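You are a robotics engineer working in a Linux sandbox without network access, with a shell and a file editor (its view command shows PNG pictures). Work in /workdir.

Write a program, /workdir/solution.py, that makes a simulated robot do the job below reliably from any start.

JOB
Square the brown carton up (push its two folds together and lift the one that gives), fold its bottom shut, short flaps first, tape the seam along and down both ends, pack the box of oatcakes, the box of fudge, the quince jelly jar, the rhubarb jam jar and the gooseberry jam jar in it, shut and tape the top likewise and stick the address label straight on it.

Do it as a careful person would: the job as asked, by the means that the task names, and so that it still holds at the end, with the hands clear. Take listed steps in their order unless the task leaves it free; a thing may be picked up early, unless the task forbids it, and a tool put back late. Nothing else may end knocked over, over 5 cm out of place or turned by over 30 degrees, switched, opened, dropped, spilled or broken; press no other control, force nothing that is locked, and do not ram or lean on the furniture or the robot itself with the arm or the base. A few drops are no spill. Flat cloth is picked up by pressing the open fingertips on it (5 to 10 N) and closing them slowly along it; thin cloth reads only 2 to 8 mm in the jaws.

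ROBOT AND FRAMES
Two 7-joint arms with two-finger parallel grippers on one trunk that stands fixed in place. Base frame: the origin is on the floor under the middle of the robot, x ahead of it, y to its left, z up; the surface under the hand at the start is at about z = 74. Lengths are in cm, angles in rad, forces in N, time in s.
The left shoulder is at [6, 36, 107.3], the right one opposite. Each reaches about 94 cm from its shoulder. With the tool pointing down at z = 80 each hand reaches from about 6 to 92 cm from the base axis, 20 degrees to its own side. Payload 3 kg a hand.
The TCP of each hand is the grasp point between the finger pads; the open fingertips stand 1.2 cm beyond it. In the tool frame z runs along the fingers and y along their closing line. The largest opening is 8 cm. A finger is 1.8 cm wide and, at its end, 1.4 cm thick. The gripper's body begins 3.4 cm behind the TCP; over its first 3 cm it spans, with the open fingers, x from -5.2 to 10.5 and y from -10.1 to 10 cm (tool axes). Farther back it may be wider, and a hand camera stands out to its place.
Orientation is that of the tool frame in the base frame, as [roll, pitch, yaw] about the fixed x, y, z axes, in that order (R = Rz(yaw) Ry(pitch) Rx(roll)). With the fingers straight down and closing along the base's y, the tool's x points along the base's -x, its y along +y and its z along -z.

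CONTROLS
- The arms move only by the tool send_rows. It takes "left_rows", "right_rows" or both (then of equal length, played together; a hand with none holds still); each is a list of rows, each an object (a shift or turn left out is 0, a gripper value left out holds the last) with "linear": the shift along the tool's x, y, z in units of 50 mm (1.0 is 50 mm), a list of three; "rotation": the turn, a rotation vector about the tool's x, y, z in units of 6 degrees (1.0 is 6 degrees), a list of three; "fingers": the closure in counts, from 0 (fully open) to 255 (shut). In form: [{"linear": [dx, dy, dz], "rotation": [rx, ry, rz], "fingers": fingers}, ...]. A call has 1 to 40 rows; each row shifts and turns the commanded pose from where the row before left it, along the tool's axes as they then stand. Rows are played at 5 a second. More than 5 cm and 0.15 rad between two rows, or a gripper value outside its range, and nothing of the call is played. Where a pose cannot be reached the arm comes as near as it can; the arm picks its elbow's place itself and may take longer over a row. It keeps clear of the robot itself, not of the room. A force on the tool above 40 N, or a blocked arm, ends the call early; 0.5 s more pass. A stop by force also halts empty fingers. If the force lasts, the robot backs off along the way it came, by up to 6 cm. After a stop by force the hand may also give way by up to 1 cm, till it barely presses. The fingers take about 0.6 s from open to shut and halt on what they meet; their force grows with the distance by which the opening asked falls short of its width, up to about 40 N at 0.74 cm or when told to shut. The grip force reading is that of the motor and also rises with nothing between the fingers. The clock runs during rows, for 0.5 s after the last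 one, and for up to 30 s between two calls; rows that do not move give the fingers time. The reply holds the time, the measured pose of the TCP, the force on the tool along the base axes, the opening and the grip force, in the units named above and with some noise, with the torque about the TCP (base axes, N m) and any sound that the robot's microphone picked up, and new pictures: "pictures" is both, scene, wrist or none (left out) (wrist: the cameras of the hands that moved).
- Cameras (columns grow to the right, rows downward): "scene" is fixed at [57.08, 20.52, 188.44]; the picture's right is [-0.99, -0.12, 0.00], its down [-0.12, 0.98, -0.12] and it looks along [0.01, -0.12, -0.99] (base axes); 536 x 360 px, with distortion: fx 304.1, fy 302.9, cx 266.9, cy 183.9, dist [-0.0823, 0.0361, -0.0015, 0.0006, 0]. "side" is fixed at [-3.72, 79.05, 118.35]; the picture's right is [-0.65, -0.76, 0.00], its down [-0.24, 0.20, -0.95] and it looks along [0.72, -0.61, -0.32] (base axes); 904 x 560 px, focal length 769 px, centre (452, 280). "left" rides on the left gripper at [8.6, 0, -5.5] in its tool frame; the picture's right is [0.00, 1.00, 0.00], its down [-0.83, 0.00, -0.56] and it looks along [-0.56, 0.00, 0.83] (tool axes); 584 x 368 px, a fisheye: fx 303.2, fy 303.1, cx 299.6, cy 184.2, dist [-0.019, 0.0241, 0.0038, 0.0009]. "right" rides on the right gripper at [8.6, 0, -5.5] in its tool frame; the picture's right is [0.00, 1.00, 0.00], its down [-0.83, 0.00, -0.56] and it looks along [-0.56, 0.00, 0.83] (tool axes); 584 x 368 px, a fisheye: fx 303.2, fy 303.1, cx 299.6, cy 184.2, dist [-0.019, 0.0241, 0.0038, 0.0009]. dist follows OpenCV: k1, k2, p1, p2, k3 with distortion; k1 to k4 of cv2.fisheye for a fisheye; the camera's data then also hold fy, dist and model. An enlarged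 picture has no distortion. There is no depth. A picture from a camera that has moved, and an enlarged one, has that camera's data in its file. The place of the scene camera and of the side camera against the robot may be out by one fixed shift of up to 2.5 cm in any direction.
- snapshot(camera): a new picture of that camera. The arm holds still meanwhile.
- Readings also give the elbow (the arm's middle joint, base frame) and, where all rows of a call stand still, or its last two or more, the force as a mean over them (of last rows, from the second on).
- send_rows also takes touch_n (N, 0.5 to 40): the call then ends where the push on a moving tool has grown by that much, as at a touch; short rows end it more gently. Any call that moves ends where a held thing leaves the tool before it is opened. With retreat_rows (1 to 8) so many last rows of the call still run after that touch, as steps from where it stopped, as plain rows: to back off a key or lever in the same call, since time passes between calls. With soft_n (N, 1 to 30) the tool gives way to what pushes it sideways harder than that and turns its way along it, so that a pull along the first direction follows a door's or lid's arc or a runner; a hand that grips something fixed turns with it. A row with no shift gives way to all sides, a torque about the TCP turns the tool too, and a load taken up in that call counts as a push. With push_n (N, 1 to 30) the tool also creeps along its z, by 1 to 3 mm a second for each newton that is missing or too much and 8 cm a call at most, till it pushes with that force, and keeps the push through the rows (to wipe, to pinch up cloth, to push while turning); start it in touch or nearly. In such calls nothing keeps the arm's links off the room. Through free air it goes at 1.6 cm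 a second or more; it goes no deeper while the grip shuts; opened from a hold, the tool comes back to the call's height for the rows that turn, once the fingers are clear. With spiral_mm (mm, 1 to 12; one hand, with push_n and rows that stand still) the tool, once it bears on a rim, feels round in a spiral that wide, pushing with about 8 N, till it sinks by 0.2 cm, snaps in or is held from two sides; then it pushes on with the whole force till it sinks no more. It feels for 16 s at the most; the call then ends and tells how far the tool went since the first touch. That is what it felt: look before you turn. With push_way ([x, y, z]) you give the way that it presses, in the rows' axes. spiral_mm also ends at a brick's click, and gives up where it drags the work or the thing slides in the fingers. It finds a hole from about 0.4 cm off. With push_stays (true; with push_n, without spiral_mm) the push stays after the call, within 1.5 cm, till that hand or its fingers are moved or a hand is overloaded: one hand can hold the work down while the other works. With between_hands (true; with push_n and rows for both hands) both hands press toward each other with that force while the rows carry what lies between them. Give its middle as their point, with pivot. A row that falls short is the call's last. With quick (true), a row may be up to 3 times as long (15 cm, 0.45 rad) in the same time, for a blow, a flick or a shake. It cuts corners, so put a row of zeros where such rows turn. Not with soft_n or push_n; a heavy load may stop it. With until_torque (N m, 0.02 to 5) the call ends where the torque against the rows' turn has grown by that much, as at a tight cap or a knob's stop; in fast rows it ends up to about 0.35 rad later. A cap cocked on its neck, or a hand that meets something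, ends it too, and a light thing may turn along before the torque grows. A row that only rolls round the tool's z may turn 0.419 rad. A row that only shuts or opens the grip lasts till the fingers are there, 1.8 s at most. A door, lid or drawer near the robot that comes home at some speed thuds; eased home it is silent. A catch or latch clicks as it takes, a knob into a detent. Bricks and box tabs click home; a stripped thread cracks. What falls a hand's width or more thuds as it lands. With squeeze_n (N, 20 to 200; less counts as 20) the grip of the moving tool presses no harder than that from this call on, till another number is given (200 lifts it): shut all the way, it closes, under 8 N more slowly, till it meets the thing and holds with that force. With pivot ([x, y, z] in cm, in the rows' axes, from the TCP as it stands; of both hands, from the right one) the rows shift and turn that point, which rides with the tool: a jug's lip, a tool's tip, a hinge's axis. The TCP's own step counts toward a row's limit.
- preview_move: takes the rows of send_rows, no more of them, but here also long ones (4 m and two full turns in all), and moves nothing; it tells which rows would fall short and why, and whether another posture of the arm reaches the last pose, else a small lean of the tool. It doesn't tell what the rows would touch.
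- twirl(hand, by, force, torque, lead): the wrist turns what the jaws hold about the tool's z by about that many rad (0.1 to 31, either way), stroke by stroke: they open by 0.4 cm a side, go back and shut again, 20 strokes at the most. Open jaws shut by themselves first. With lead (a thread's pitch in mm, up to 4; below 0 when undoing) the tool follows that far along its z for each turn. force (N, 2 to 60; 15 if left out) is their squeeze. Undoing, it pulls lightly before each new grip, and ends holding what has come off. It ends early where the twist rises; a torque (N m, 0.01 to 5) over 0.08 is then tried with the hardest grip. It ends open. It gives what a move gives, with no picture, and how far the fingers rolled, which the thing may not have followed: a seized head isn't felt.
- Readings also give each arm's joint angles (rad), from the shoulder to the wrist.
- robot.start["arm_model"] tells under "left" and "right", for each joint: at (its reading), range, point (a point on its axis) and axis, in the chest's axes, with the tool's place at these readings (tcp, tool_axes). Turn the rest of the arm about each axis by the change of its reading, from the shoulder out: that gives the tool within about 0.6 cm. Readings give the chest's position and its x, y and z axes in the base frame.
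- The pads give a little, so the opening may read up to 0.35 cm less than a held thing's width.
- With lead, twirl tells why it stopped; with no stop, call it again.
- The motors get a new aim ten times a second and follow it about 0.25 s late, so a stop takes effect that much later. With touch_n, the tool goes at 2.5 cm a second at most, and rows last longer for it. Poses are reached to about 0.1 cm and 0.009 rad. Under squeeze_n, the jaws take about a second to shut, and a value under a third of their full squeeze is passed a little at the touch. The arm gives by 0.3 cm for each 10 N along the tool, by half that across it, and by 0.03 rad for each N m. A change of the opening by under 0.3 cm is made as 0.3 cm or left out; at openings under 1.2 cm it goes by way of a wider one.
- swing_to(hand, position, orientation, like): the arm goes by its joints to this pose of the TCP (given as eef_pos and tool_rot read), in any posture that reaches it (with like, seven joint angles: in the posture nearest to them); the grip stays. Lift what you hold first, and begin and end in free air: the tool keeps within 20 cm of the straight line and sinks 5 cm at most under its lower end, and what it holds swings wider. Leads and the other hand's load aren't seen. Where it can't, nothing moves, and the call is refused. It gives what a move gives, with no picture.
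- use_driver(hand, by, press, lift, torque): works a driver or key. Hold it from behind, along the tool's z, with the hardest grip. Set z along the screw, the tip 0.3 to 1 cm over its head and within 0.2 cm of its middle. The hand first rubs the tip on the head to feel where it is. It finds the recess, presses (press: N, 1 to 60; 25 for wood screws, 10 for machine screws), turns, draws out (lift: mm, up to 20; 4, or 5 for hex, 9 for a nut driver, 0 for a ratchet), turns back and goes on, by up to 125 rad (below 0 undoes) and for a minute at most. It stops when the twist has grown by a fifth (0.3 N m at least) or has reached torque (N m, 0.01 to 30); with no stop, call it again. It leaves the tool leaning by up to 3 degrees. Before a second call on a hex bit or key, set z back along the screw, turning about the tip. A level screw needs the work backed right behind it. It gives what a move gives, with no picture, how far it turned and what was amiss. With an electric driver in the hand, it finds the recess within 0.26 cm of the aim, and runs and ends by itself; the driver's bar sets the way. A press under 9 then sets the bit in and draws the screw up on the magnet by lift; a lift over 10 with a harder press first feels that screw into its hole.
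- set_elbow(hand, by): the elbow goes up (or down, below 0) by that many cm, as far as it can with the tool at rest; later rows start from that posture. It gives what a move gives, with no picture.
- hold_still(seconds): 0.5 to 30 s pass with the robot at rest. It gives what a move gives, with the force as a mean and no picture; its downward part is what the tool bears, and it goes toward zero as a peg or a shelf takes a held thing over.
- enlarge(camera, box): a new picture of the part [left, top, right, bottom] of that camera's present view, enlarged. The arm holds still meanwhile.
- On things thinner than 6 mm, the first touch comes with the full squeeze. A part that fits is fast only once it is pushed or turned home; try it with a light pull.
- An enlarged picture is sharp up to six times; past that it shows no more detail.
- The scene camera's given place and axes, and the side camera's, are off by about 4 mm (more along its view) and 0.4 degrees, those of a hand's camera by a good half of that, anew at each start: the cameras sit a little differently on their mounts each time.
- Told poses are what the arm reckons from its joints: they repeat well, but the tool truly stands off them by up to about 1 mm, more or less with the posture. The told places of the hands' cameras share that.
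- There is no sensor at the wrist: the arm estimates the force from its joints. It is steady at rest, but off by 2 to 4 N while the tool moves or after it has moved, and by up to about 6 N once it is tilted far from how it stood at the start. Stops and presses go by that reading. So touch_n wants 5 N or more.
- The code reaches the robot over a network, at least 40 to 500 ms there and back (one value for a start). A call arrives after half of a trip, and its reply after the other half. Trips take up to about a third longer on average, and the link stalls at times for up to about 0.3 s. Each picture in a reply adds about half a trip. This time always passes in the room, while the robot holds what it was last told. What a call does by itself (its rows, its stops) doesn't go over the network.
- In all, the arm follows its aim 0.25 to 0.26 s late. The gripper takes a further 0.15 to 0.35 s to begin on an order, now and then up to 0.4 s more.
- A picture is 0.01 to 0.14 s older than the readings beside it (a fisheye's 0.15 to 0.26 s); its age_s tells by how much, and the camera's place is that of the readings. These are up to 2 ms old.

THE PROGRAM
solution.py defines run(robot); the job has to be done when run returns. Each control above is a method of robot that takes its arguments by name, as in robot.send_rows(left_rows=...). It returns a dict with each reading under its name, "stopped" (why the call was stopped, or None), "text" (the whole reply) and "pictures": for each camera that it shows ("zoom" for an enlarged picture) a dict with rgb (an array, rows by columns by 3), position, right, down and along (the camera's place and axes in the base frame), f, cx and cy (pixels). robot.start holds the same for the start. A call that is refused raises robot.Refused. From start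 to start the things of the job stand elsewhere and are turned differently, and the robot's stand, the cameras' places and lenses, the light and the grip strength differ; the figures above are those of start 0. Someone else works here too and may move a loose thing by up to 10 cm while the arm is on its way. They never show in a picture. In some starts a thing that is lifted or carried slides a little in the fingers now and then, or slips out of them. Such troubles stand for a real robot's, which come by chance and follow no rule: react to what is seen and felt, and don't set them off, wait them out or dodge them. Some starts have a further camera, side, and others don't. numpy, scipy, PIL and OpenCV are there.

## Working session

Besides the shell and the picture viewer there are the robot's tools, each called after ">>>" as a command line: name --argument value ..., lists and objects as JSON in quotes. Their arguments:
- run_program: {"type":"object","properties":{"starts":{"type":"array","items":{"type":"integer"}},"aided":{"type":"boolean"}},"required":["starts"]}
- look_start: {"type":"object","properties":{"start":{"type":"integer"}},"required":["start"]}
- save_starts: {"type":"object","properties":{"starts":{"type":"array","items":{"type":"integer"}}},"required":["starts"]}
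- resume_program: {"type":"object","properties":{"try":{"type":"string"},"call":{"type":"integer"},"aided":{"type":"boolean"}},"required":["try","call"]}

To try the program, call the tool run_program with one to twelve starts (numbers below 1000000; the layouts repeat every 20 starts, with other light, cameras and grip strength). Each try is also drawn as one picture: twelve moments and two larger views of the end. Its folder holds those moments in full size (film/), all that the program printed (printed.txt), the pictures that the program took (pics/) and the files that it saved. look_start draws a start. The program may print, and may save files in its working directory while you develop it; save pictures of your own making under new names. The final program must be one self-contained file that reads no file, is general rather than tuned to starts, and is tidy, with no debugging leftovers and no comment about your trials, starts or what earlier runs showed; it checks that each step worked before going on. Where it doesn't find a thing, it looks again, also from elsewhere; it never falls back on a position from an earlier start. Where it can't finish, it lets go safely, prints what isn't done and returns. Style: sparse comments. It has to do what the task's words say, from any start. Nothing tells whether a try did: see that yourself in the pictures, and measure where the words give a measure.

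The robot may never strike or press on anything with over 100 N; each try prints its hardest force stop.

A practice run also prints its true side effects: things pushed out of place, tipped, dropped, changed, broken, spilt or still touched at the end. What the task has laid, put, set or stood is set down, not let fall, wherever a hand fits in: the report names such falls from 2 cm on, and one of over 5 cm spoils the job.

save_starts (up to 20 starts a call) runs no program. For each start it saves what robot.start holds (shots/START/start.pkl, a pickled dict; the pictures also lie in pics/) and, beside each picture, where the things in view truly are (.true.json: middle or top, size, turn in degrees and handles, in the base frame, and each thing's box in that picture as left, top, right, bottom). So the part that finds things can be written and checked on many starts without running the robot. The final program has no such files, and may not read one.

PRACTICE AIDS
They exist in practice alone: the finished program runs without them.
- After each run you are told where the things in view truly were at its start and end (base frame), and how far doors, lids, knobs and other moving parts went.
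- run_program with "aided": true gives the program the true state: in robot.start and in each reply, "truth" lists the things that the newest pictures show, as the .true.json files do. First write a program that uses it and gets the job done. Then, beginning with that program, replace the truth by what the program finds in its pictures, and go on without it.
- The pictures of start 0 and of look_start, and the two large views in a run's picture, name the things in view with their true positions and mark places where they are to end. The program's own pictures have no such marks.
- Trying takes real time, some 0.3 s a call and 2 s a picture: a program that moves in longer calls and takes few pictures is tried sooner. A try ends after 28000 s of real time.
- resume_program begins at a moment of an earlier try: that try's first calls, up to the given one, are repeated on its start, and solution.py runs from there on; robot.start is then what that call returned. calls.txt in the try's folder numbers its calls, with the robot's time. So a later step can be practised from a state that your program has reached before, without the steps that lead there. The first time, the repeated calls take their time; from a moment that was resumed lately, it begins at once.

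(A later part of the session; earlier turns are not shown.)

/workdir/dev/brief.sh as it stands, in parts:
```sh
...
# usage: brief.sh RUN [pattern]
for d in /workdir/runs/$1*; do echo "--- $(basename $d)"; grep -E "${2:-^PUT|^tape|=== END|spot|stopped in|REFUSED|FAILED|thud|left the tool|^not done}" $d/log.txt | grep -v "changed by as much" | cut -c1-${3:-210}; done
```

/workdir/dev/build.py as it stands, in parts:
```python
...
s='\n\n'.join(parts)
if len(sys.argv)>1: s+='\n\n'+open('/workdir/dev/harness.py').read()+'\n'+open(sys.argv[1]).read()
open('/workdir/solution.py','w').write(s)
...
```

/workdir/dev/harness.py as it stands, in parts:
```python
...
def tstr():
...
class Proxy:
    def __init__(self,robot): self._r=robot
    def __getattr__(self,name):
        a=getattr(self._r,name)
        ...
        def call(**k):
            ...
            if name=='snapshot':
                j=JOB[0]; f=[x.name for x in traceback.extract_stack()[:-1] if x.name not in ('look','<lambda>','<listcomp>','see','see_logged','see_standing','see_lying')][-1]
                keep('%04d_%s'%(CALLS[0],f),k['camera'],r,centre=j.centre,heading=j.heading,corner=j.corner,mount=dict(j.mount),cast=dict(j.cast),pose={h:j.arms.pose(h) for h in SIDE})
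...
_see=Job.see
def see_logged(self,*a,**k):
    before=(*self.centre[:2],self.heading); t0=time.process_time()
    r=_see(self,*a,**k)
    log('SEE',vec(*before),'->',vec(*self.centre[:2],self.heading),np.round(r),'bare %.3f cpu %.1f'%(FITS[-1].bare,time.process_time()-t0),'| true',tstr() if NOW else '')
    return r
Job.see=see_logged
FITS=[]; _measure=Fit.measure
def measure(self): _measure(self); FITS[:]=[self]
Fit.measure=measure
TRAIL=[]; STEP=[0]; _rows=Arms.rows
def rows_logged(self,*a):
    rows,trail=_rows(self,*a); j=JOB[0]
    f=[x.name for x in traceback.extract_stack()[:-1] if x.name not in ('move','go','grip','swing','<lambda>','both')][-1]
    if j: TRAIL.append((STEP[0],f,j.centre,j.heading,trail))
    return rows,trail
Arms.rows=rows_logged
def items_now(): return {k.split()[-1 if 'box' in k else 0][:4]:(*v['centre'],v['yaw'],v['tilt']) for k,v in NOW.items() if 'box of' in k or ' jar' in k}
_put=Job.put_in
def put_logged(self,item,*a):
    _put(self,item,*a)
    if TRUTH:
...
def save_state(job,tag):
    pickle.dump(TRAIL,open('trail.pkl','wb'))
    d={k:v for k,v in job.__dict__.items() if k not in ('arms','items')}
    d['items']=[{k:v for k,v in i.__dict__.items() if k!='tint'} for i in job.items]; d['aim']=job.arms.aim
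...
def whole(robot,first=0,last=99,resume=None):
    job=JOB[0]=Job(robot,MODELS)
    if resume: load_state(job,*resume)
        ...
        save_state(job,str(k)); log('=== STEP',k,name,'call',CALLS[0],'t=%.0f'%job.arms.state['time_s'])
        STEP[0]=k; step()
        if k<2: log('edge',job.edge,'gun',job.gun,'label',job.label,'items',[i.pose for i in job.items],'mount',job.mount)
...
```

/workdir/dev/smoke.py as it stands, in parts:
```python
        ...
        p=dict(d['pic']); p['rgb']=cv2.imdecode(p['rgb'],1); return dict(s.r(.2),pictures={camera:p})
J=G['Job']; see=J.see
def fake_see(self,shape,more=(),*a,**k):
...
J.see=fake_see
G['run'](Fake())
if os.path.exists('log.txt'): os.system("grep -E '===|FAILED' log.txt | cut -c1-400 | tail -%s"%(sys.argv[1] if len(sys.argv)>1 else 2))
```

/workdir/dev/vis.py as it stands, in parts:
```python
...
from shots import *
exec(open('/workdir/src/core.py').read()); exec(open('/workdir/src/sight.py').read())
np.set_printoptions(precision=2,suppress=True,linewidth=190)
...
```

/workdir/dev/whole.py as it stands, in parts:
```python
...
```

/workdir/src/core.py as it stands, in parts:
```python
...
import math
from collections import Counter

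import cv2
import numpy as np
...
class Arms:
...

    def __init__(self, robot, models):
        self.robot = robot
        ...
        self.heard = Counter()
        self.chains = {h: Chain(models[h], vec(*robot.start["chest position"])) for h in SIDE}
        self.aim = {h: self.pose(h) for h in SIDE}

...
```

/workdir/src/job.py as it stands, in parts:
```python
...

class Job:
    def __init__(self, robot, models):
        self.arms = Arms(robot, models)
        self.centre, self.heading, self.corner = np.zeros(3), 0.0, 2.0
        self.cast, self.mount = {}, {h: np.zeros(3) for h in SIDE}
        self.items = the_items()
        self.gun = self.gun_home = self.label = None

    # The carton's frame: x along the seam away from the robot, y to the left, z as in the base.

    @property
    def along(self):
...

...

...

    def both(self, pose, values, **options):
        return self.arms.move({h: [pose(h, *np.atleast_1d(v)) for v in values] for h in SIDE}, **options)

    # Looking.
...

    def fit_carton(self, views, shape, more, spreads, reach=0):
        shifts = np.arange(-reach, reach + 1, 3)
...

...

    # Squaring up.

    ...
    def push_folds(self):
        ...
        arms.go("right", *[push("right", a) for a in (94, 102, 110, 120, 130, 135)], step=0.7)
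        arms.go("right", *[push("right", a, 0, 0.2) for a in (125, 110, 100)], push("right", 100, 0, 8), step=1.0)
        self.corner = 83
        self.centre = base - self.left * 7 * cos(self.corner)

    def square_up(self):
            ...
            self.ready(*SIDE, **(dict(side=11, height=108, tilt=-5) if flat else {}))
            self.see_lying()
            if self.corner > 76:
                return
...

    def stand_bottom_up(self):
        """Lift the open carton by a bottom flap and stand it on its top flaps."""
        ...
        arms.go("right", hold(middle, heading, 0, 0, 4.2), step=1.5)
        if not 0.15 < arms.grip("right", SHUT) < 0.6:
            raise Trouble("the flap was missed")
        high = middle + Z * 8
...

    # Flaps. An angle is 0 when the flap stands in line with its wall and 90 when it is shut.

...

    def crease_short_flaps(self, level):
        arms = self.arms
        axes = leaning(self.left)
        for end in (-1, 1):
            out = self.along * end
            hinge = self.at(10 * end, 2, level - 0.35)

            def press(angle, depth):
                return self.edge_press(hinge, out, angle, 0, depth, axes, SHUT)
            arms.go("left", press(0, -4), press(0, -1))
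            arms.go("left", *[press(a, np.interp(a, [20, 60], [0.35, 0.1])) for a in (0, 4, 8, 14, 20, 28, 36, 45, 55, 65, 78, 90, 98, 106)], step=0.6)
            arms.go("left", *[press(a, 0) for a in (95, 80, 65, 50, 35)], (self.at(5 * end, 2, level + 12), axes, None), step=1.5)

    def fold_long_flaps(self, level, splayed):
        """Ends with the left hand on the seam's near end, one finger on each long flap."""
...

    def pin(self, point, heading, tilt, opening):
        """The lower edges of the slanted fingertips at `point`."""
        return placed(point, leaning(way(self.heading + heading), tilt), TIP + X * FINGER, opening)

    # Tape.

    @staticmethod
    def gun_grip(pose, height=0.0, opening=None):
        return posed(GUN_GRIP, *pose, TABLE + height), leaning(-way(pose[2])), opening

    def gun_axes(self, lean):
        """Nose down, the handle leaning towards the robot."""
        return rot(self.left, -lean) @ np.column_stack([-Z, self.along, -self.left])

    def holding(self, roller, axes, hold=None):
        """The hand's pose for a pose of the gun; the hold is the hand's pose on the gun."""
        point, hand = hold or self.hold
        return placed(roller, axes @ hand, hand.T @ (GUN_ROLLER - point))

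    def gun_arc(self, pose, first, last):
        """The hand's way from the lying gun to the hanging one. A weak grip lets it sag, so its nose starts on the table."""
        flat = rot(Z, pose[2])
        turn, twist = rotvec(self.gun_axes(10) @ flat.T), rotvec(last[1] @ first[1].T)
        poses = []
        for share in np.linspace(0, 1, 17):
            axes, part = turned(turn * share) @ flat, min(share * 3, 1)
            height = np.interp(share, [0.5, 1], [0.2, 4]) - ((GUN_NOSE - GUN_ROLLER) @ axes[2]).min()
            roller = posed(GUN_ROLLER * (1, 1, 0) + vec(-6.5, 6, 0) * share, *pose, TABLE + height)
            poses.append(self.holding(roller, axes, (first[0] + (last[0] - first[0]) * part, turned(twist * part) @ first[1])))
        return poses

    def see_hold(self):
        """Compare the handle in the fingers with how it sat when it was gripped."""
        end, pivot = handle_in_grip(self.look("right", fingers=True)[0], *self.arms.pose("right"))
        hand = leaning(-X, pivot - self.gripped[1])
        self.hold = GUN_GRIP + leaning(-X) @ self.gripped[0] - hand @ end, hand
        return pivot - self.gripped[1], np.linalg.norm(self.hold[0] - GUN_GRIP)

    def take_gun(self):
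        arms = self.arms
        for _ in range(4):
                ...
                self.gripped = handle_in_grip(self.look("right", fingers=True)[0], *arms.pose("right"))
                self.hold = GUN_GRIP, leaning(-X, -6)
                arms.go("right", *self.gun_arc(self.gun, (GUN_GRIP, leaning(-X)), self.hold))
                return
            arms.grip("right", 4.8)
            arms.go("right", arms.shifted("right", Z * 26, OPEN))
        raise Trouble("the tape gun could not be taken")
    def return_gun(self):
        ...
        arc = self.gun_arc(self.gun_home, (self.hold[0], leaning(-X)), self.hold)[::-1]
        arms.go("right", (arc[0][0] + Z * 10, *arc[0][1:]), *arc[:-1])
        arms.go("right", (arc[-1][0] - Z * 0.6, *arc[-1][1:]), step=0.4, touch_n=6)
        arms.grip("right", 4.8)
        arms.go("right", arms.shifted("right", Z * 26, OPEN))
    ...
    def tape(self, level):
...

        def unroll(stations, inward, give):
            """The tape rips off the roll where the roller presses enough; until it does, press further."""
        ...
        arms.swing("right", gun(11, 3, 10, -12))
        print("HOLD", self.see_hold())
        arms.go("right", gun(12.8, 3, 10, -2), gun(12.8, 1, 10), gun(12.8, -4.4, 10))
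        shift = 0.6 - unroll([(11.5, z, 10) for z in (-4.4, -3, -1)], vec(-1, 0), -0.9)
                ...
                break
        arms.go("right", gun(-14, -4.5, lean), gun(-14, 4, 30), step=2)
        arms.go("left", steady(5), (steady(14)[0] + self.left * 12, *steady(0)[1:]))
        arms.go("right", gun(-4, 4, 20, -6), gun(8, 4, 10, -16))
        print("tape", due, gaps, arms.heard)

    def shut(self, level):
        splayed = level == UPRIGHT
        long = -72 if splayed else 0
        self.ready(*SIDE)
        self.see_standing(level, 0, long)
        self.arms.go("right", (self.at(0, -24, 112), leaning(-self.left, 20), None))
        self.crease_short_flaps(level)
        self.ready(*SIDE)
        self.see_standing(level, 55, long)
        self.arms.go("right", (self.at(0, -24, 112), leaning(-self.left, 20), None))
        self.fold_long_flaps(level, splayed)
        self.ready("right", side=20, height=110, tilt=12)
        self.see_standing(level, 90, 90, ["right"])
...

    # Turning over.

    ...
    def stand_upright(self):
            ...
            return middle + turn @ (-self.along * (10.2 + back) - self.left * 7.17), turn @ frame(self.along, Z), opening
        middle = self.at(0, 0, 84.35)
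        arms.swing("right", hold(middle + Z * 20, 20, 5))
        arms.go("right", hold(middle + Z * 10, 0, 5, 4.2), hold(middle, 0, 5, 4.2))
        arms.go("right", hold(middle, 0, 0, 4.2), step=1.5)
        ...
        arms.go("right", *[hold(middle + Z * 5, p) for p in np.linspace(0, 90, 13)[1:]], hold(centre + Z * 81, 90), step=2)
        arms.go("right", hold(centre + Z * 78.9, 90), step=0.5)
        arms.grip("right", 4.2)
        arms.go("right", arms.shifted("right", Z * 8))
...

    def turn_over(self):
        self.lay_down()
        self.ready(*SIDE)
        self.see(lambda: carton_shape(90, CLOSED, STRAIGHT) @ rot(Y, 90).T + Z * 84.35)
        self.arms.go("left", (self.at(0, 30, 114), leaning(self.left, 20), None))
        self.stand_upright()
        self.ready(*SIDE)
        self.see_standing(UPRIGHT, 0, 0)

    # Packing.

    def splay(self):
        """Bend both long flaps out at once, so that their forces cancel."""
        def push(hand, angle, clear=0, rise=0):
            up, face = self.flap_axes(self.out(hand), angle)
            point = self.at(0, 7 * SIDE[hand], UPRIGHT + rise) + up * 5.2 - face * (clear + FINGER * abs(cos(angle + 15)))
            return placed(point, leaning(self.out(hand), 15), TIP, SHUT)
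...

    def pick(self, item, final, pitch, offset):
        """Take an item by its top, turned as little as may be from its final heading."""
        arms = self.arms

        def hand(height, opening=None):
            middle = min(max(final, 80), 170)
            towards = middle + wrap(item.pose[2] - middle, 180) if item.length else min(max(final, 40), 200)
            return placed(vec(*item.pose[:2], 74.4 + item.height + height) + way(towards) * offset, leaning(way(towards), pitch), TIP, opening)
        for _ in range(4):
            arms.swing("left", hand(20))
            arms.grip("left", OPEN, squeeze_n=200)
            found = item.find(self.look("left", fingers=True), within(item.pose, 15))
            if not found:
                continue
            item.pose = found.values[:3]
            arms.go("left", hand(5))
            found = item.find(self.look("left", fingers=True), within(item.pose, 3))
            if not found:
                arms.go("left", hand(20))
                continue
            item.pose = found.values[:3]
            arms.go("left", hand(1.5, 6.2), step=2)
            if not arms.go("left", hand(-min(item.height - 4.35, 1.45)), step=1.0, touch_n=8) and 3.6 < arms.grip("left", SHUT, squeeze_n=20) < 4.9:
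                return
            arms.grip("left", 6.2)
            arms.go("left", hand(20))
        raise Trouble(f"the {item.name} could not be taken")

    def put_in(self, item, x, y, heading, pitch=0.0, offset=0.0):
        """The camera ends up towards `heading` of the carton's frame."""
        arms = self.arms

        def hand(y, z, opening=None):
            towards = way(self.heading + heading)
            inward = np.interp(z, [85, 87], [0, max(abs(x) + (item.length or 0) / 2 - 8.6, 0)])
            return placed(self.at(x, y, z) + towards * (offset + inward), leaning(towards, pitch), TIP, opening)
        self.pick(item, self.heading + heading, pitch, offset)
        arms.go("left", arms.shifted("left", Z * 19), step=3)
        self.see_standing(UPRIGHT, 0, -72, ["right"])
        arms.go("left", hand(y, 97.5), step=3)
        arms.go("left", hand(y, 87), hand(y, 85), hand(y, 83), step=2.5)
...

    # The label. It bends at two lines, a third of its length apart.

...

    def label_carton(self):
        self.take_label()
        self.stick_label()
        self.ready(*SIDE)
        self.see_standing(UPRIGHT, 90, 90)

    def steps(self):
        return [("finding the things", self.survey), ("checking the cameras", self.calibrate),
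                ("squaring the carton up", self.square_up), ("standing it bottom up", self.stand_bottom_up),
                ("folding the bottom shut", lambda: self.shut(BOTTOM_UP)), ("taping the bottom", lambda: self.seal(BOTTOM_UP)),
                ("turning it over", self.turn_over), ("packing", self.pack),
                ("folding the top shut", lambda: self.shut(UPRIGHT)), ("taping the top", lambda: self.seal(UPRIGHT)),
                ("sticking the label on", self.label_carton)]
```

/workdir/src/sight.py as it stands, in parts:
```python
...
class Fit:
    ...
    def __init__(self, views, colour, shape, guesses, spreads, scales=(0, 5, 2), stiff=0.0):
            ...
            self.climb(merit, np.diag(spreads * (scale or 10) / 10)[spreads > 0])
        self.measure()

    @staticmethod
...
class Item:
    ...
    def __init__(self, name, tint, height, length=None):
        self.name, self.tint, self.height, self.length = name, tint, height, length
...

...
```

View /tmp/m.png

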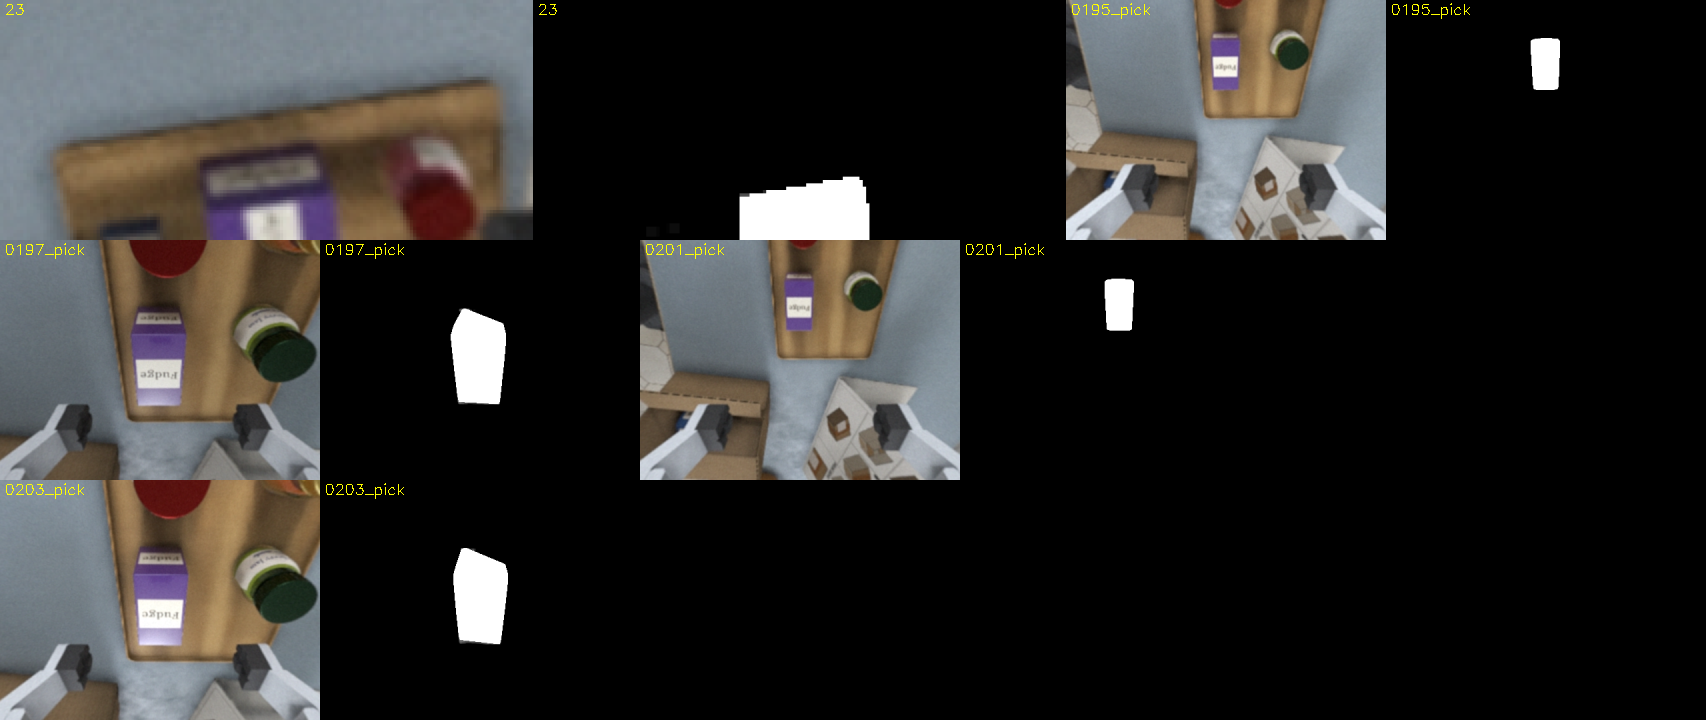

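```bash
cd /workdir; cp src/job.py dev/job_ctx5.py; python3 - <<'E'
s=open('src/job.py').read()
def between(a,b,new):
    global s
    i=s.index(a); j=s.index(b,i) if b else len(s)
    s=s[:i]+new+s[j:]
def rep(a,b):
    global s
    assert s.count(a)==1,(a,s.count(a)); s=s.replace(a,b)

between("class Job:","    # The carton's frame",'''class Job:
    def __init__(self, robot):
        self.arms = Arms(robot)
        self.cast, self.mount = {}, {h: np.zeros(3) for h in SIDE}
        self.edge = self.to_any = self.to_tall = self.to_roll = None
        self.centre, self.heading, self.corner, self.spot = np.zeros(3), 0.0, 2.0, None
        self.items = the_items()
        self.gun = self.gun_home = self.gripped = self.hold = self.label = None
        self.put_back = {}

''')
rep('''    def both(self, pose, values, **options):
        return self.arms.move({h: [pose(h, *np.atleast_1d(v)) for v in values] for h in SIDE}, **options)
''','''    def aside(self, hand, side=24):
        self.arms.go(hand, (self.at(0, side * SIDE[hand], 112), leaning(self.out(hand), 20), None))

    def both(self, pose, values, **options):
        return self.arms.move({h: [pose(h, *np.atleast_1d(v)) for v in values] for h in SIDE}, **options)

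    def release(self, hand, opening):
        self.put_back.pop(hand, None)
        self.arms.grip(hand, opening)

    def lower_and_release(self, hand):
        arms = self.arms
        arms.go(hand, arms.shifted(hand, Z * (TABLE + 2 - arms.aim[hand][0][2])), step=1.0, touch_n=7)
        self.release(hand, arms.width(hand) + 2.5)

    def let_go(self):
        """Set down what the hands hold and take them up out of the way."""
        arms = self.arms
        for hand in ("right", "left"):
            with suppress(Trouble):
                if hand in self.put_back and arms.width(hand) > 0.12:
                    self.put_back[hand]()
            with suppress(Trouble):
                if hand in self.put_back and arms.width(hand) > 0.12:
                    self.lower_and_release(hand)
            self.put_back.pop(hand, None)
            with suppress(Trouble):
                position, axes = arms.aim[hand]
                if position[2] < 104:
                    back = position - axes[:, 2] * 5
                    arms.go(hand, (back, axes, None), (vec(*back[:2], max(back[2], 106)), axes, None), step=2.5)

    def persist(self, step, tries=3):
        """Each step starts by looking, so it can be tried again from whatever state it left."""
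        for _ in range(tries - 1):
            try:
                return step()
            except Trouble:
                self.let_go()
        return step()
''')
between("    def fit_carton(","    # Squaring up.",'''    def fit_carton(self, views, shape, forms, spreads, wide):
        shifts = np.arange(-12, 13, 3) if wide else [0]
        turns = range(-75, 91, 15) if wide else [0]
        guesses = [(self.centre[0] + dx, self.centre[1] + dy, self.heading + turn, *form)
                   for dx in shifts for dy in shifts for turn in turns for form in forms]
        return Fit(views, View.card, lambda x, y, heading, *form: posed(shape(*form), x, y, heading),
                   guesses, (1, 1, 4, *spreads), (0, 10, 5, 2) if wide else (10, 5, 2),
                   vec(0, 0, 0, *[2 / s ** 1.3 for s in spreads]))

    def see(self, *states, hands=tuple(SIDE)):
        """Find the carton. A state is a shape, likely values of it and their spreads; the best one and its values are returned."""
        views = self.look(*hands)
        for wide in (False, True):
            fits = [self.fit_carton(views, *state, wide) for state in states]
            best = max(fits, key=lambda fit: fit.merit)
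            if best.bare < 0.02 and best.around < 0.45:
                self.place_carton(best.values)
                return fits.index(best), best.values[3:]
        raise Trouble("the carton is not as it should be")

    def lying(self):
        return lying_shape, [[self.corner]], [4]

    def standing(self, level, *forms):
        """A form gives the angles of the upper flaps: short and long, or far, left, near and right."""
        def shape(corner, *flaps):
            return carton_shape(corner, flaps, STRAIGHT if level == BOTTOM_UP else CLOSED) + Z * (level - 4.8)
        return shape, [(self.corner, *np.resize(form, 4)) for form in forms], [4, 12, 8, 12, 8]

    def see_flaps(self, level, *forms, hands=tuple(SIDE)):
        self.corner, *flaps = self.see(self.standing(level, *forms), hands=hands)[1]
        return flaps

''')
rep('''            self.see_lying()
            if self.corner > 76:''','''            self.corner, = self.see((lying_shape, [[self.corner], [2], [45], [83]], [4]))[1]
            if self.corner > 72:''')
rep('''        arms.go("right", *[push("right", a, 0, 0.2) for a in (125, 110, 100)], push("right", 100, 0, 8), step=1.0)
        self.corner = 83
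''','''        arms.go("right", *[push("right", a, 0, 0.2) for a in (125, 110, 100)], push("right", 100, 0, 8), step=1.0)
        self.corner = 83
''')
between("    def stand_bottom_up(self):","    # Flaps. An angle",'''    def pinch_flap(self):
        if not 0.15 < self.arms.grip("right", SHUT) < 0.6:
            self.arms.grip("right", 4.2)
            raise Trouble("the flap was missed")
        self.put_back["right"] = lambda: self.lower_and_release("right")

    def tip_up(self):
        """Lift the lying carton by a bottom flap and stand it on its top flaps."""
        arms = self.arms
        grip = vec(-9.3, -7 * cos(self.corner), 7 * sin(self.corner) + 0.17)

        def hold(middle, heading, pitch, back=0, opening=None):
            turn = rot(Z, heading) @ rot(Y, pitch)
            return middle + turn @ (grip - X * back), turn @ frame(X, -Y), opening
        middle, heading, spot = self.at(0, 0, TABLE + 0.35 + 7 * sin(self.corner)), self.heading, self.spot
        self.aside("left", 30)
        arms.swing("right", hold(middle + Z * 18, heading, 35, 5))
        arms.go("right", hold(middle + Z * 8, heading, 0, 5.5, 4.2), hold(middle, heading, 0, 5.5, 4.2))
        arms.go("right", hold(middle, heading, 0, 0, 4.2), step=1.5)
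        self.pinch_flap()
        high = middle + Z * 8
        arms.go("right", hold(high, heading, 0), step=2)
        arms.go("right", *[hold(high + (spot + Z * 89.5 - high) * t, heading, 90 * t) for t in np.linspace(0, 1, 13)[1:]],
                *[hold(spot + Z * 89.5, h, 90) for h in np.linspace(heading, -90, 9)[1:]], hold(spot + Z * 87, -90, 90), step=2)
        arms.go("right", hold(spot + Z * 85.85, -90, 90), step=0.5)
        self.release("right", 4.2)
        arms.go("right", arms.shifted("right", Z * 8))
        self.centre, self.heading = spot, 0.0

    def carry_to_spot(self, level):
        """Move the standing carton by its right long flap. True if that was needed."""
        arms = self.arms
        if np.linalg.norm(self.centre - self.spot) < 2.5 and abs(self.heading) < 7:
            return False
        grip = vec(-7 * cos(self.corner), -7 * sin(self.corner) - 0.17, level + 4.8)

        def hold(share, height, opening=None):
            heading = self.heading * (1 - share)
            middle = self.centre + (self.spot - self.centre) * share
            return middle + rot(Z, heading) @ grip + Z * height, leaning(-way(heading)), opening
        self.aside("left", 30)
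        arms.swing("right", hold(0, 14))
        arms.go("right", hold(0, 5, 4.2))
        arms.go("right", hold(0, 0, 4.2), step=1.5)
        self.pinch_flap()
        arms.go("right", *[hold(share, 2) for share in np.linspace(0, 1, 9)], step=1.5)
        arms.go("right", hold(1, 0), step=0.5)
        self.release("right", 4.2)
        arms.go("right", hold(1, 8))
        self.centre, self.heading = self.spot, 0.0
        return True

    def stand_bottom_up(self):
        self.spot = self.work_spot()
        for _ in range(4):
            self.ready(*SIDE)
            stands, (self.corner, *_) = self.see(self.lying(), self.standing(BOTTOM_UP, (0, 0)))
            if not stands:
                self.tip_up()
            elif not self.carry_to_spot(BOTTOM_UP):
                return
        raise Trouble("the carton does not stay on end")

''')
rep('''    def crease_short_flaps(self, level):
        arms = self.arms
        axes = leaning(self.left)
        for end in (-1, 1):
            out = self.along * end
            hinge = self.at(10 * end, 2, level - 0.35)

            def press(angle, depth):
                return self.edge_press(hinge, out, angle, 0, depth, axes, SHUT)
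            arms.go("left", press(0, -4), press(0, -1))
            arms.go("left", *[press(a, np.interp(a, [20, 60], [0.35, 0.1])) for a in (0, 4, 8, 14, 20, 28, 36, 45, 55, 65, 78, 90, 98, 106)], step=0.6)
            arms.go("left", *[press(a, 0) for a in (95, 80, 65, 50, 35)], (self.at(5 * end, 2, level + 12), axes, None), step=1.5)
''','''    def crease_short_flap(self, level, end, start):
        """Bend it well past shut, so that it springs back only halfway."""
        arms = self.arms
        axes = leaning(self.left)

        def press(angle, depth):
            return self.edge_press(self.at(10 * end, 2, level - 0.35), self.along * end, angle, 0, depth, axes, SHUT)
        angles = [start] + [a for a in (4, 8, 14, 20, 28, 36, 45, 55, 65, 78, 90, 98, 106) if a > start]
        arms.go("left", press(start, -4), press(start, -1))
        arms.go("left", *[press(a, np.interp(a, [20, 60], [0.35, 0.1])) for a in angles], step=0.6)
        arms.go("left", *[press(a, 0) for a in (95, 80, 65, 50, 35)], (self.at(5 * end, 2, level + 12), axes, None), step=1.5)
''')
between("    def fold_long_flaps(","    def pin(self, point",'''    def fold_long_flaps(self, level, start):
        """The left hand keeps the short flaps down until the right flap lies on them; the right hand keeps that one down."""
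        arms = self.arms
        axes = leaning(self.left)

        def fold(hand, angles):
            hinge, out = self.at(-4 * SIDE[hand], 7 * SIDE[hand], level), self.out(hand)
            if abs(start[hand]) > 20:
                return [self.face_push(hinge, out, a, np.interp(a, [-60, 20], [35, 45])) for a in angles]
            return [self.edge_press(hinge, out, a, np.interp(a, [0, 37], [23, 45]), 0.45) for a in angles]

        def begin(hand, last):
            out = self.out(hand)
            if abs(start[hand]) > 20:
                first = fold(hand, [min(max(start[hand] - 15, -85), last)])[0]
                arms.go(hand, (first[0] + out * 4 + Z * 10, *first[1:]), (first[0] + out * 3.5, *first[1:]))
                arms.go(hand, *fold(hand, np.linspace(min(max(start[hand] - 15, -85), last), last, 14)), step=1.0)
            else:
                angles = np.linspace(start[hand] * (abs(start[hand]) > 7), last, 9)
                first = fold(hand, angles)[0]
                arms.go(hand, (first[0] + Z * 5, *first[1:]), (first[0] + Z * 1.4, *first[1:]))
                arms.go(hand, *fold(hand, angles), step=0.6)

        def pin(x, y, height, heading, tilt=45):
            return self.pin(self.at(x, y, level + 0.35 + height), heading, tilt, 4.2)

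        if max(start.values()) < 25:
            arms.go("left", (self.at(0, 3.7, level + 12), axes, OPEN), (self.at(0, 3.7, level + 7), axes, OPEN))
            arms.go("left", (self.at(0, 3.7, level + 1.1), axes, OPEN), step=1.5)
            begin("right", 41)
            arms.go("left", (self.at(0, 3.9, level + 5), axes, OPEN), (self.at(0, 4.2, level + 9.5), axes, OPEN),
                    (self.at(0, 10, level + 13), axes, 4.2), step=2)
        else:
            begin("right", 41)
        arms.go("right", *fold("right", [48, 55, 65, 75, 85]), pin(4, -1.7, -0.5, -90), step=0.8)
        begin("left", 52)
        arms.go("left", *fold("left", [65, 75, 82]), pin(-4, 2.3, 0.6, 90), pin(-4, 2.3, 0.6, 90, 20), step=0.8)
        self.hold_seam(level)
        arms.go("right", pin(4, -3, 2, -90), pin(4, -12, 12, -90), step=2)

    def hold_seam(self, level):
        """The left hand on the seam's near end, one finger on each long flap."""
        def pin(height):
            return self.pin(self.at(-4.8, 0.5, level + 0.35 + height), 130, 15, 4.2)
        self.arms.go("left", pin(0.6), pin(-0.3), step=0.4, turn=0.09)
        self.arms.go("left", pin(-0.7), step=0.2)

''')
rep('''    def pin(self, point, heading, tilt, opening):
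        """The lower edges of the slanted fingertips at `point`."""
        return placed(point, leaning(way(self.heading + heading), tilt), TIP + X * FINGER, opening)
''','''    def pin(self, point, heading, tilt, opening):
        """The lower edges of the slanted fingertips at `point`."""
        return placed(point, leaning(way(self.heading + heading), tilt), TIP + X * FINGER, opening)

    def shut(self, level):
        """Ends with the left hand holding the flaps down."""
        open_ = -72 if level == UPRIGHT else 0
        forms = [(0, open_), (55, open_), (55, open_, 55, 45), (55, 45), (90, 90)]
        for _ in range(3):
            self.ready(*SIDE)
            far, left, near, right = self.see_flaps(level, *forms)
            self.aside("right")
            if max(left, right) > 25 or min(far, near) > 35:
                break
            for end, angle in ((-1, near), (1, far)):
                if angle <= 35:
                    self.crease_short_flap(level, end, angle * (abs(angle) > 8))
        else:
            raise Trouble("the short flaps do not stay bent")
        if min(left, right) > 82:
            self.arms.go("left", *[self.pin(self.at(-4.8, 0.5, level + z), 130, 15, 4.2) for z in (12, 2)])
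            self.hold_seam(level)
        else:
            self.fold_long_flaps(level, {"left": left, "right": right})
        self.check_shut(level)

    def check_shut(self, level):
        self.ready("right", side=20, height=110)
        if min(self.see_flaps(level, (90, 90), (55, 45), (55, 45, 55, 90), hands=["right"])[1::2]) < 75:
            raise Trouble("the flaps sprang open")
''')
between("    def see_hold(self):","    def take_gun",'''    def see_hold(self):
        """Compare the handle in the fingers with how it sat when it was gripped. False if it has slid too far to work with."""
        end, pivot = handle_in_grip(self.look("right", fingers=True)[0], *self.arms.pose("right"))
        hand = leaning(-X, pivot - self.gripped[1])
        slide = leaning(-X) @ self.gripped[0] - hand @ end
        self.hold = GUN_GRIP + slide * (np.linalg.norm(slide) > 0.7), hand
        return -16 < pivot - self.gripped[1] < 5 and np.linalg.norm(slide) < 1.3

''')
rep('''                self.hold = GUN_GRIP, leaning(-X, -6)
                arms.go("right", *self.gun_arc(self.gun, (GUN_GRIP, leaning(-X)), self.hold))
                return
''','''                self.hold = GUN_GRIP, leaning(-X, -6)
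                self.put_back["right"] = self.return_gun
                arms.go("right", *self.gun_arc(self.gun, (GUN_GRIP, leaning(-X)), self.hold))
                return
''')
rep('''        arms.go("right", (arc[0][0] + Z * 10, *arc[0][1:]), *arc[:-1])
        arms.go("right", (arc[-1][0] - Z * 0.6, *arc[-1][1:]), step=0.4, touch_n=6)
        arms.grip("right", 4.8)''','''        above = vec(*arc[0][0][:2], max(arms.aim["right"][0][2], arc[0][0][2]))
        arms.go("right", (above, *arc[0][1:]), *arc[:-1])
        arms.go("right", (arc[-1][0] - Z * 0.6, *arc[-1][1:]), step=0.4, touch_n=6)
        self.release("right", 4.8)''')
rep('''        print("HOLD", self.see_hold())
''','''        if not self.see_hold():
            raise Trouble("the tape gun slid in the fingers")
        self.put_back["right"] = withdraw
''')
rep('''        def unroll(stations''','''        def withdraw():
            roller = arms.aim["right"][0] + arms.aim["right"][1] @ self.hold[1].T @ (GUN_ROLLER - self.hold[0])
            x = (roller - self.centre) @ self.along
            clear = self.along * 2 * np.sign(x) * (abs(x) > 10)
            arms.go("right", arms.shifted("right", clear), arms.shifted("right", clear + Z * (level + 4 - roller[2])), step=2)
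            arms.go("right", gun(max(x, -4), 4, 20, -8), gun(8, 4, 10, -16))
            self.put_back["right"] = self.return_gun
            self.return_gun()

        def unroll(stations''')
between('''        arms.go("right", gun(-14, -4.5, lean), gun(-14, 4, 30), step=2)''',"    # Turning over.",'''        arms.go("right", gun(-14, -4.5, lean), gun(-14, 4, 30), step=2)
        arms.go("left", steady(5), (steady(14)[0] + self.left * 12, *steady(0)[1:]))
        withdraw()
        print("tape", due, gaps, arms.heard)

    def taped(self, level):
        self.ready(*SIDE)
        return min(self.see_flaps(level, (90, 90), (55, 45))[1::2]) > 82

    def seal(self, level):
        self.shut(level)
        self.take_gun()
        self.tape(level)
        if not self.taped(level):
            raise Trouble("the tape does not cover the seam and both ends")

''')
rep('''        arms.grip("right", SHUT)
        arms.go("right", hold(middle + Z * 5, 0), step=1.5)''','''        self.pinch_flap()
        arms.go("right", hold(middle + Z * 5, 0), step=1.5)''')
rep('''        arms.go("right", hold(centre + Z * 78.9, 90), step=0.5)
        arms.grip("right", 4.2)''','''        arms.go("right", hold(centre + Z * 78.9, 90), step=0.5)
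        self.release("right", 4.2)''')
rep('''        middle = self.at(0, 0, 84.35)
        arms.swing("right"''','''        middle = self.at(0, 0, 84.35)
        self.aside("left", 30)
        arms.swing("right"''')
between("    def turn_over(self):","    # Packing.",'''    def turn_over(self):
        on_end = lambda: carton_shape(90, CLOSED, STRAIGHT) @ rot(Y, 90).T + Z * 84.35, [[]], []
        for _ in range(5):
            self.ready(*SIDE)
            state, values = self.see(self.standing(BOTTOM_UP, (90, 90)), on_end, self.standing(UPRIGHT, (0, 0)))
            if state == 0:
                self.lay_down()
            elif state == 1:
                self.stand_upright()
            else:
                self.corner = values[0]
                if not self.carry_to_spot(UPRIGHT):
                    return
        raise Trouble("the carton does not stay upright")

''')
between("    def pick(self, item","    # The label.",'''    def pick(self, item, final, pitch, offset):
        """Take an item by its top, turned as little as may be from its final heading."""
        arms = self.arms

        def inside():
            return (np.abs((vec(*item.pose[:2], 0) - self.centre) @ rot(Z, self.heading)) < (10, 7, 1)).all()

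        def hand(height, opening=None):
            middle = final if inside() else min(max(final, 80), 170) if item.length else min(max(final, 40), 200)
            towards = middle + wrap(item.pose[2] - middle, 180) if item.length else middle
            tip = max(74.4 + item.height + height, (79.5 + 0.035 * abs(pitch)) * inside())
            return placed(vec(*item.pose[:2], tip) + way(towards) * offset, leaning(way(towards), pitch), TIP, opening)
        for shift, reach in (((0, 0), 15), ((0, -14), 30), ((-6, 8), 30), ((8, 0), 30)):
            above = hand(22)
            arms.swing("left", (above[0] + (*shift, 0), above[1]))
            arms.grip("left", OPEN, squeeze_n=200)
            found = item.find(self.look("left", fingers=True), within(item.pose, reach))
            if not found:
                continue
            item.pose = found.values[:3]
            arms.go("left", hand(18), hand(5))
            found = item.find(self.look("left", fingers=True), within(item.pose, 3))
            if found:
                item.pose = found.values[:3]
                arms.go("left", hand(1.5, 6.2), step=2)
                low = hand(-min(item.height - 4.35, 1.45))
                if not arms.go("left", low, step=1.0, touch_n=8) and 3.6 < arms.grip("left", SHUT, squeeze_n=20) < 4.9:
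                    self.put_back["left"] = lambda: self.set_down(low)
                    return
                arms.grip("left", 6.2)
            arms.go("left", hand(20))
        raise Trouble(f"the {item.name} could not be taken")

    def set_down(self, pose):
        arms = self.arms
        arms.go("left", arms.shifted("left", Z * (99 - arms.aim["left"][0][2])), *[(pose[0] + Z * z, *pose[1:]) for z in (19, 1)], step=3)
        arms.go("left", (pose[0] - Z * 0.5, *pose[1:]), step=0.5, touch_n=6)
        self.release("left", 6.2)

    def put_in(self, item, x, y, heading, pitch=0.0, offset=0.0):
        """The camera ends up towards `heading` of the carton's frame."""
        arms = self.arms

        def hand(y, z, opening=None):
            towards = way(self.heading + heading)
            inward = np.interp(z, [85, 87], [0, max(abs(x) + (item.length or 0) / 2 - 8.6, 0)])
            return placed(self.at(x, y, z) + towards * (offset + inward), leaning(towards, pitch), TIP, opening)
        self.pick(item, self.heading + heading, pitch, offset)
        arms.go("left", arms.shifted("left", Z * 19), step=3)
        self.see_flaps(UPRIGHT, (0, -72), hands=["right"])
        arms.go("left", hand(y, 97.5), step=3)
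        item.pose = vec(*self.at(x, y, 0)[:2], self.heading)
        arms.go("left", hand(y, 87), step=2.5)
        floor = 79.5 + 0.035 * abs(pitch)
        if arms.go("left", hand(y, 85), hand(y, floor), step=1.0, touch_n=12) and arms.aim["left"][0][2] > floor + 2:
            raise Trouble(f"something is in the way of the {item.name}")
        self.release("left", 4.6)
        arms.go("left", hand(y, 82), step=1.5)
        if item.length:
            arms.go("left", hand(2.8, 82))
            arms.grip("left", 1.3, squeeze_n=200)
            arms.go("left", hand(2.9, 79.5), step=1.0)
            arms.go("left", *[hand(min(2.9, 4.25 - w / 2), 79.5, w) for w in np.linspace(1.7, 5.7, 11)], step=0.5)
            arms.go("left", hand(1.6, 79.5, 4), hand(1.6, 82), step=1.5)
        arms.go("left", hand(y, 101, OPEN), squeeze_n=200)
        if not item.find(self.look("left", fingers=True), within(self.at(x, y, 0), 5)):
            print("PUT? not seen", item.name)

    def pack(self):
        for _ in range(3):
            self.ready(*SIDE)
            if max(self.see_flaps(UPRIGHT, (0, 0), (0, -72))[1::2]) < -50:
                break
            self.splay()
        else:
            raise Trouble("the long flaps do not stay open")
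        self.aside("right", 27)
        slots = [(-4.7, -2.0, 0, 0, 1.3), (5.2, -2.0, 180, 0, 1.8), (5.6, 1.8, 180, 17), (0, 1.8, 180, -15), (-5.6, 1.8, 0, 17)]
        for item, slot in zip(self.items, slots):
            if not item.packed:
                self.persist(lambda: self.put_in(item, *slot))
                item.packed = True

''')
between("    def label_carton(self):",None,'''    def label_carton(self):
        self.take_label()
        self.look("right", fingers=True)
        self.stick_label()
        self.ready(*SIDE)
        self.see_flaps(UPRIGHT, (90, 90))

    def steps(self):
        return [("finding the things", self.survey), ("checking the cameras", self.calibrate),
                ("squaring the carton up", self.square_up), ("standing it bottom up", self.stand_bottom_up),
                ("shutting and taping the bottom", lambda: self.seal(BOTTOM_UP)), ("turning it over", self.turn_over),
                ("packing", self.pack), ("shutting and taping the top", lambda: self.seal(UPRIGHT)),
                ("sticking the label on", self.label_carton)]


def run(robot):
    job = Job(robot)
    steps = job.steps()
    for done, (_, step) in enumerate(steps):
        try:
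            job.persist(step, 4)
        except Trouble as trouble:
            job.let_go()
            print(f"Stopped because {trouble}. Not done: {', '.join(name for name, _ in steps[done:])}.")
            return
''')
open('src/job.py','w').write(s)

s=open('src/core.py').read()
rep("from collections import Counter\n","from collections import Counter\nfrom contextlib import suppress\n")
rep("def __init__(self, robot, models):","def __init__(self, robot):")
rep('Chain(models[h], vec','Chain(robot.start["arm_model"][h], vec')
open('src/core.py','w').write(s)
s=open('src/sight.py').read()
rep('''        self.measure()
''','''        self.merit = self.score(layers, self.values)
        self.measure()
''')
rep("        self.pose = None\n","        self.pose, self.packed = None, False\n")
open('src/sight.py','w').write(s)

s=open('dev/harness.py').read()
rep("    def __init__(self,robot): self._r=robot\n","    def __init__(self,robot): self._r=robot; self.start=dict(robot.start,arm_model=MODELS)\n")
s=s.replace("Job(robot,MODELS)","Job(robot)").replace("'see_standing','see_lying'","'see_flaps'")
between("def see_logged","FITS=[]",'''def see_logged(self,*a,**k):
    before=(*self.centre[:2],self.heading); t0=time.process_time(); del FITS[:]
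    try: r=_see(self,*a,**k)
    finally: txt=' '.join('[%.0f %.3f %.2f]'%(f.merit,f.bare,f.around) for f in FITS)
    log('SEE',vec(*before),'->',vec(*self.centre[:2],self.heading),r[0],np.round(r[1]),txt,'cpu %.1f'%(time.process_time()-t0),'| true',tstr() if NOW else '')
    return r
Job.see=see_logged
_let=Job.let_go
def let_logged(self):
    e=sys.exc_info()[1]; log('RETRY',repr(e)[:130],[(x.name,x.lineno) for x in traceback.extract_tb(e.__traceback__) if x.name not in('go','move','<lambda>','persist')] if e else '',' '.join('[%.0f %.3f %.2f]'%(f.merit,f.bare,f.around) for f in FITS[-6:])); _let(self)
Job.let_go=let_logged
_hold=Job.see_hold
def hold_logged(self):
    r=_hold(self); t=NOW.get('red tape gun'); x=''
    if t:
        p,R=self.arms.pose('right'); c=R.T@(vec(*t['centre'])-p); h=R.T@(vec(*t['handles'][0])-p)
        x='true pivot %.1f centre %s'%(math.degrees(math.atan2(c[2]-h[2],h[0]-c[0])),c)
    log('HOLD',r,self.hold[0]-GUN_GRIP,'pivot %.1f'%math.degrees(math.asin(self.hold[1][0,2])),x,'grip',self.arms.state['right_grasp_force']); return r
Job.see_hold=hold_logged
''')
rep("FITS[:]=[self]","FITS.append(self); del FITS[:-8]")
rep("STEP[0]=k; step()","STEP[0]=k; job.persist(step,4)")
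rep("if k not in ('arms','items')","if k not in ('arms','items','put_back')")
open('dev/harness.py','w').write(s)

s=open('dev/smoke.py').read()
between("J=G['Job']","G['run']",'''J=G['Job']; see=J.see; SEQ={}
def fake_see(self,*states,hands=None):
    import traceback; st=[x.name for x in traceback.extract_stack()]
    for x in states: x[0](*x[1][0])
    if getattr(self.arms.robot,'_r',self.arms.robot).n<14: return see(self,*states)
    f=[x for x in st if x in('square_up','stand_bottom_up','shut','check_shut','taped','turn_over','pack','put_in','label_carton')][-1]; n=SEQ[f]=SEQ.get(f,-1)+1
    k=min(n,len(states)-1) if f in('stand_bottom_up','turn_over') else 0
    forms=states[k][1]; m=n%2 if f in('shut','pack') else 3 if f=='square_up' else 0
    return k,np.array(forms[min(m,len(forms)-1)],float)
J.see=fake_see
G['handle_in_grip']=lambda *a:(np.array([-1.,0,0]),0.)
''')
s=s.replace("'===|FAILED'","'===|FAILED|RETRY'")
open('dev/smoke.py','w').write(s)
E
sed -i 's/\^PUT|^tape|/^PUT|^tape|^HOLD|^RETRY|/' dev/brief.sh
python3 dev/build.py dev/whole.py && python3 dev/smoke.py 12
```

```text
=== STEP 0 finding the things call 0 t=0
=== STEP 1 checking the cameras call 8 t=8
=== STEP 2 squaring the carton up call 16 t=19
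=== STEP 3 standing it bottom up call 41 t=74
=== STEP 4 shutting and taping the bottom call 56 t=107
=== STEP 5 turning it over call 126 t=259
=== STEP 6 packing call 150 t=309
=== STEP 7 shutting and taping the top call 249 t=460
=== STEP 8 sticking the label on call 320 t=619
=== END call 352 t=690solution.py:177: UserWarning: Gimbal lock detected. Setting third angle to zero since it is not possible to uniquely determine all angles.
  reply = self.note(self.robot.send_rows(**{h + "_rows": rows[h][first:first + 40] for h in rows}, **options))
```

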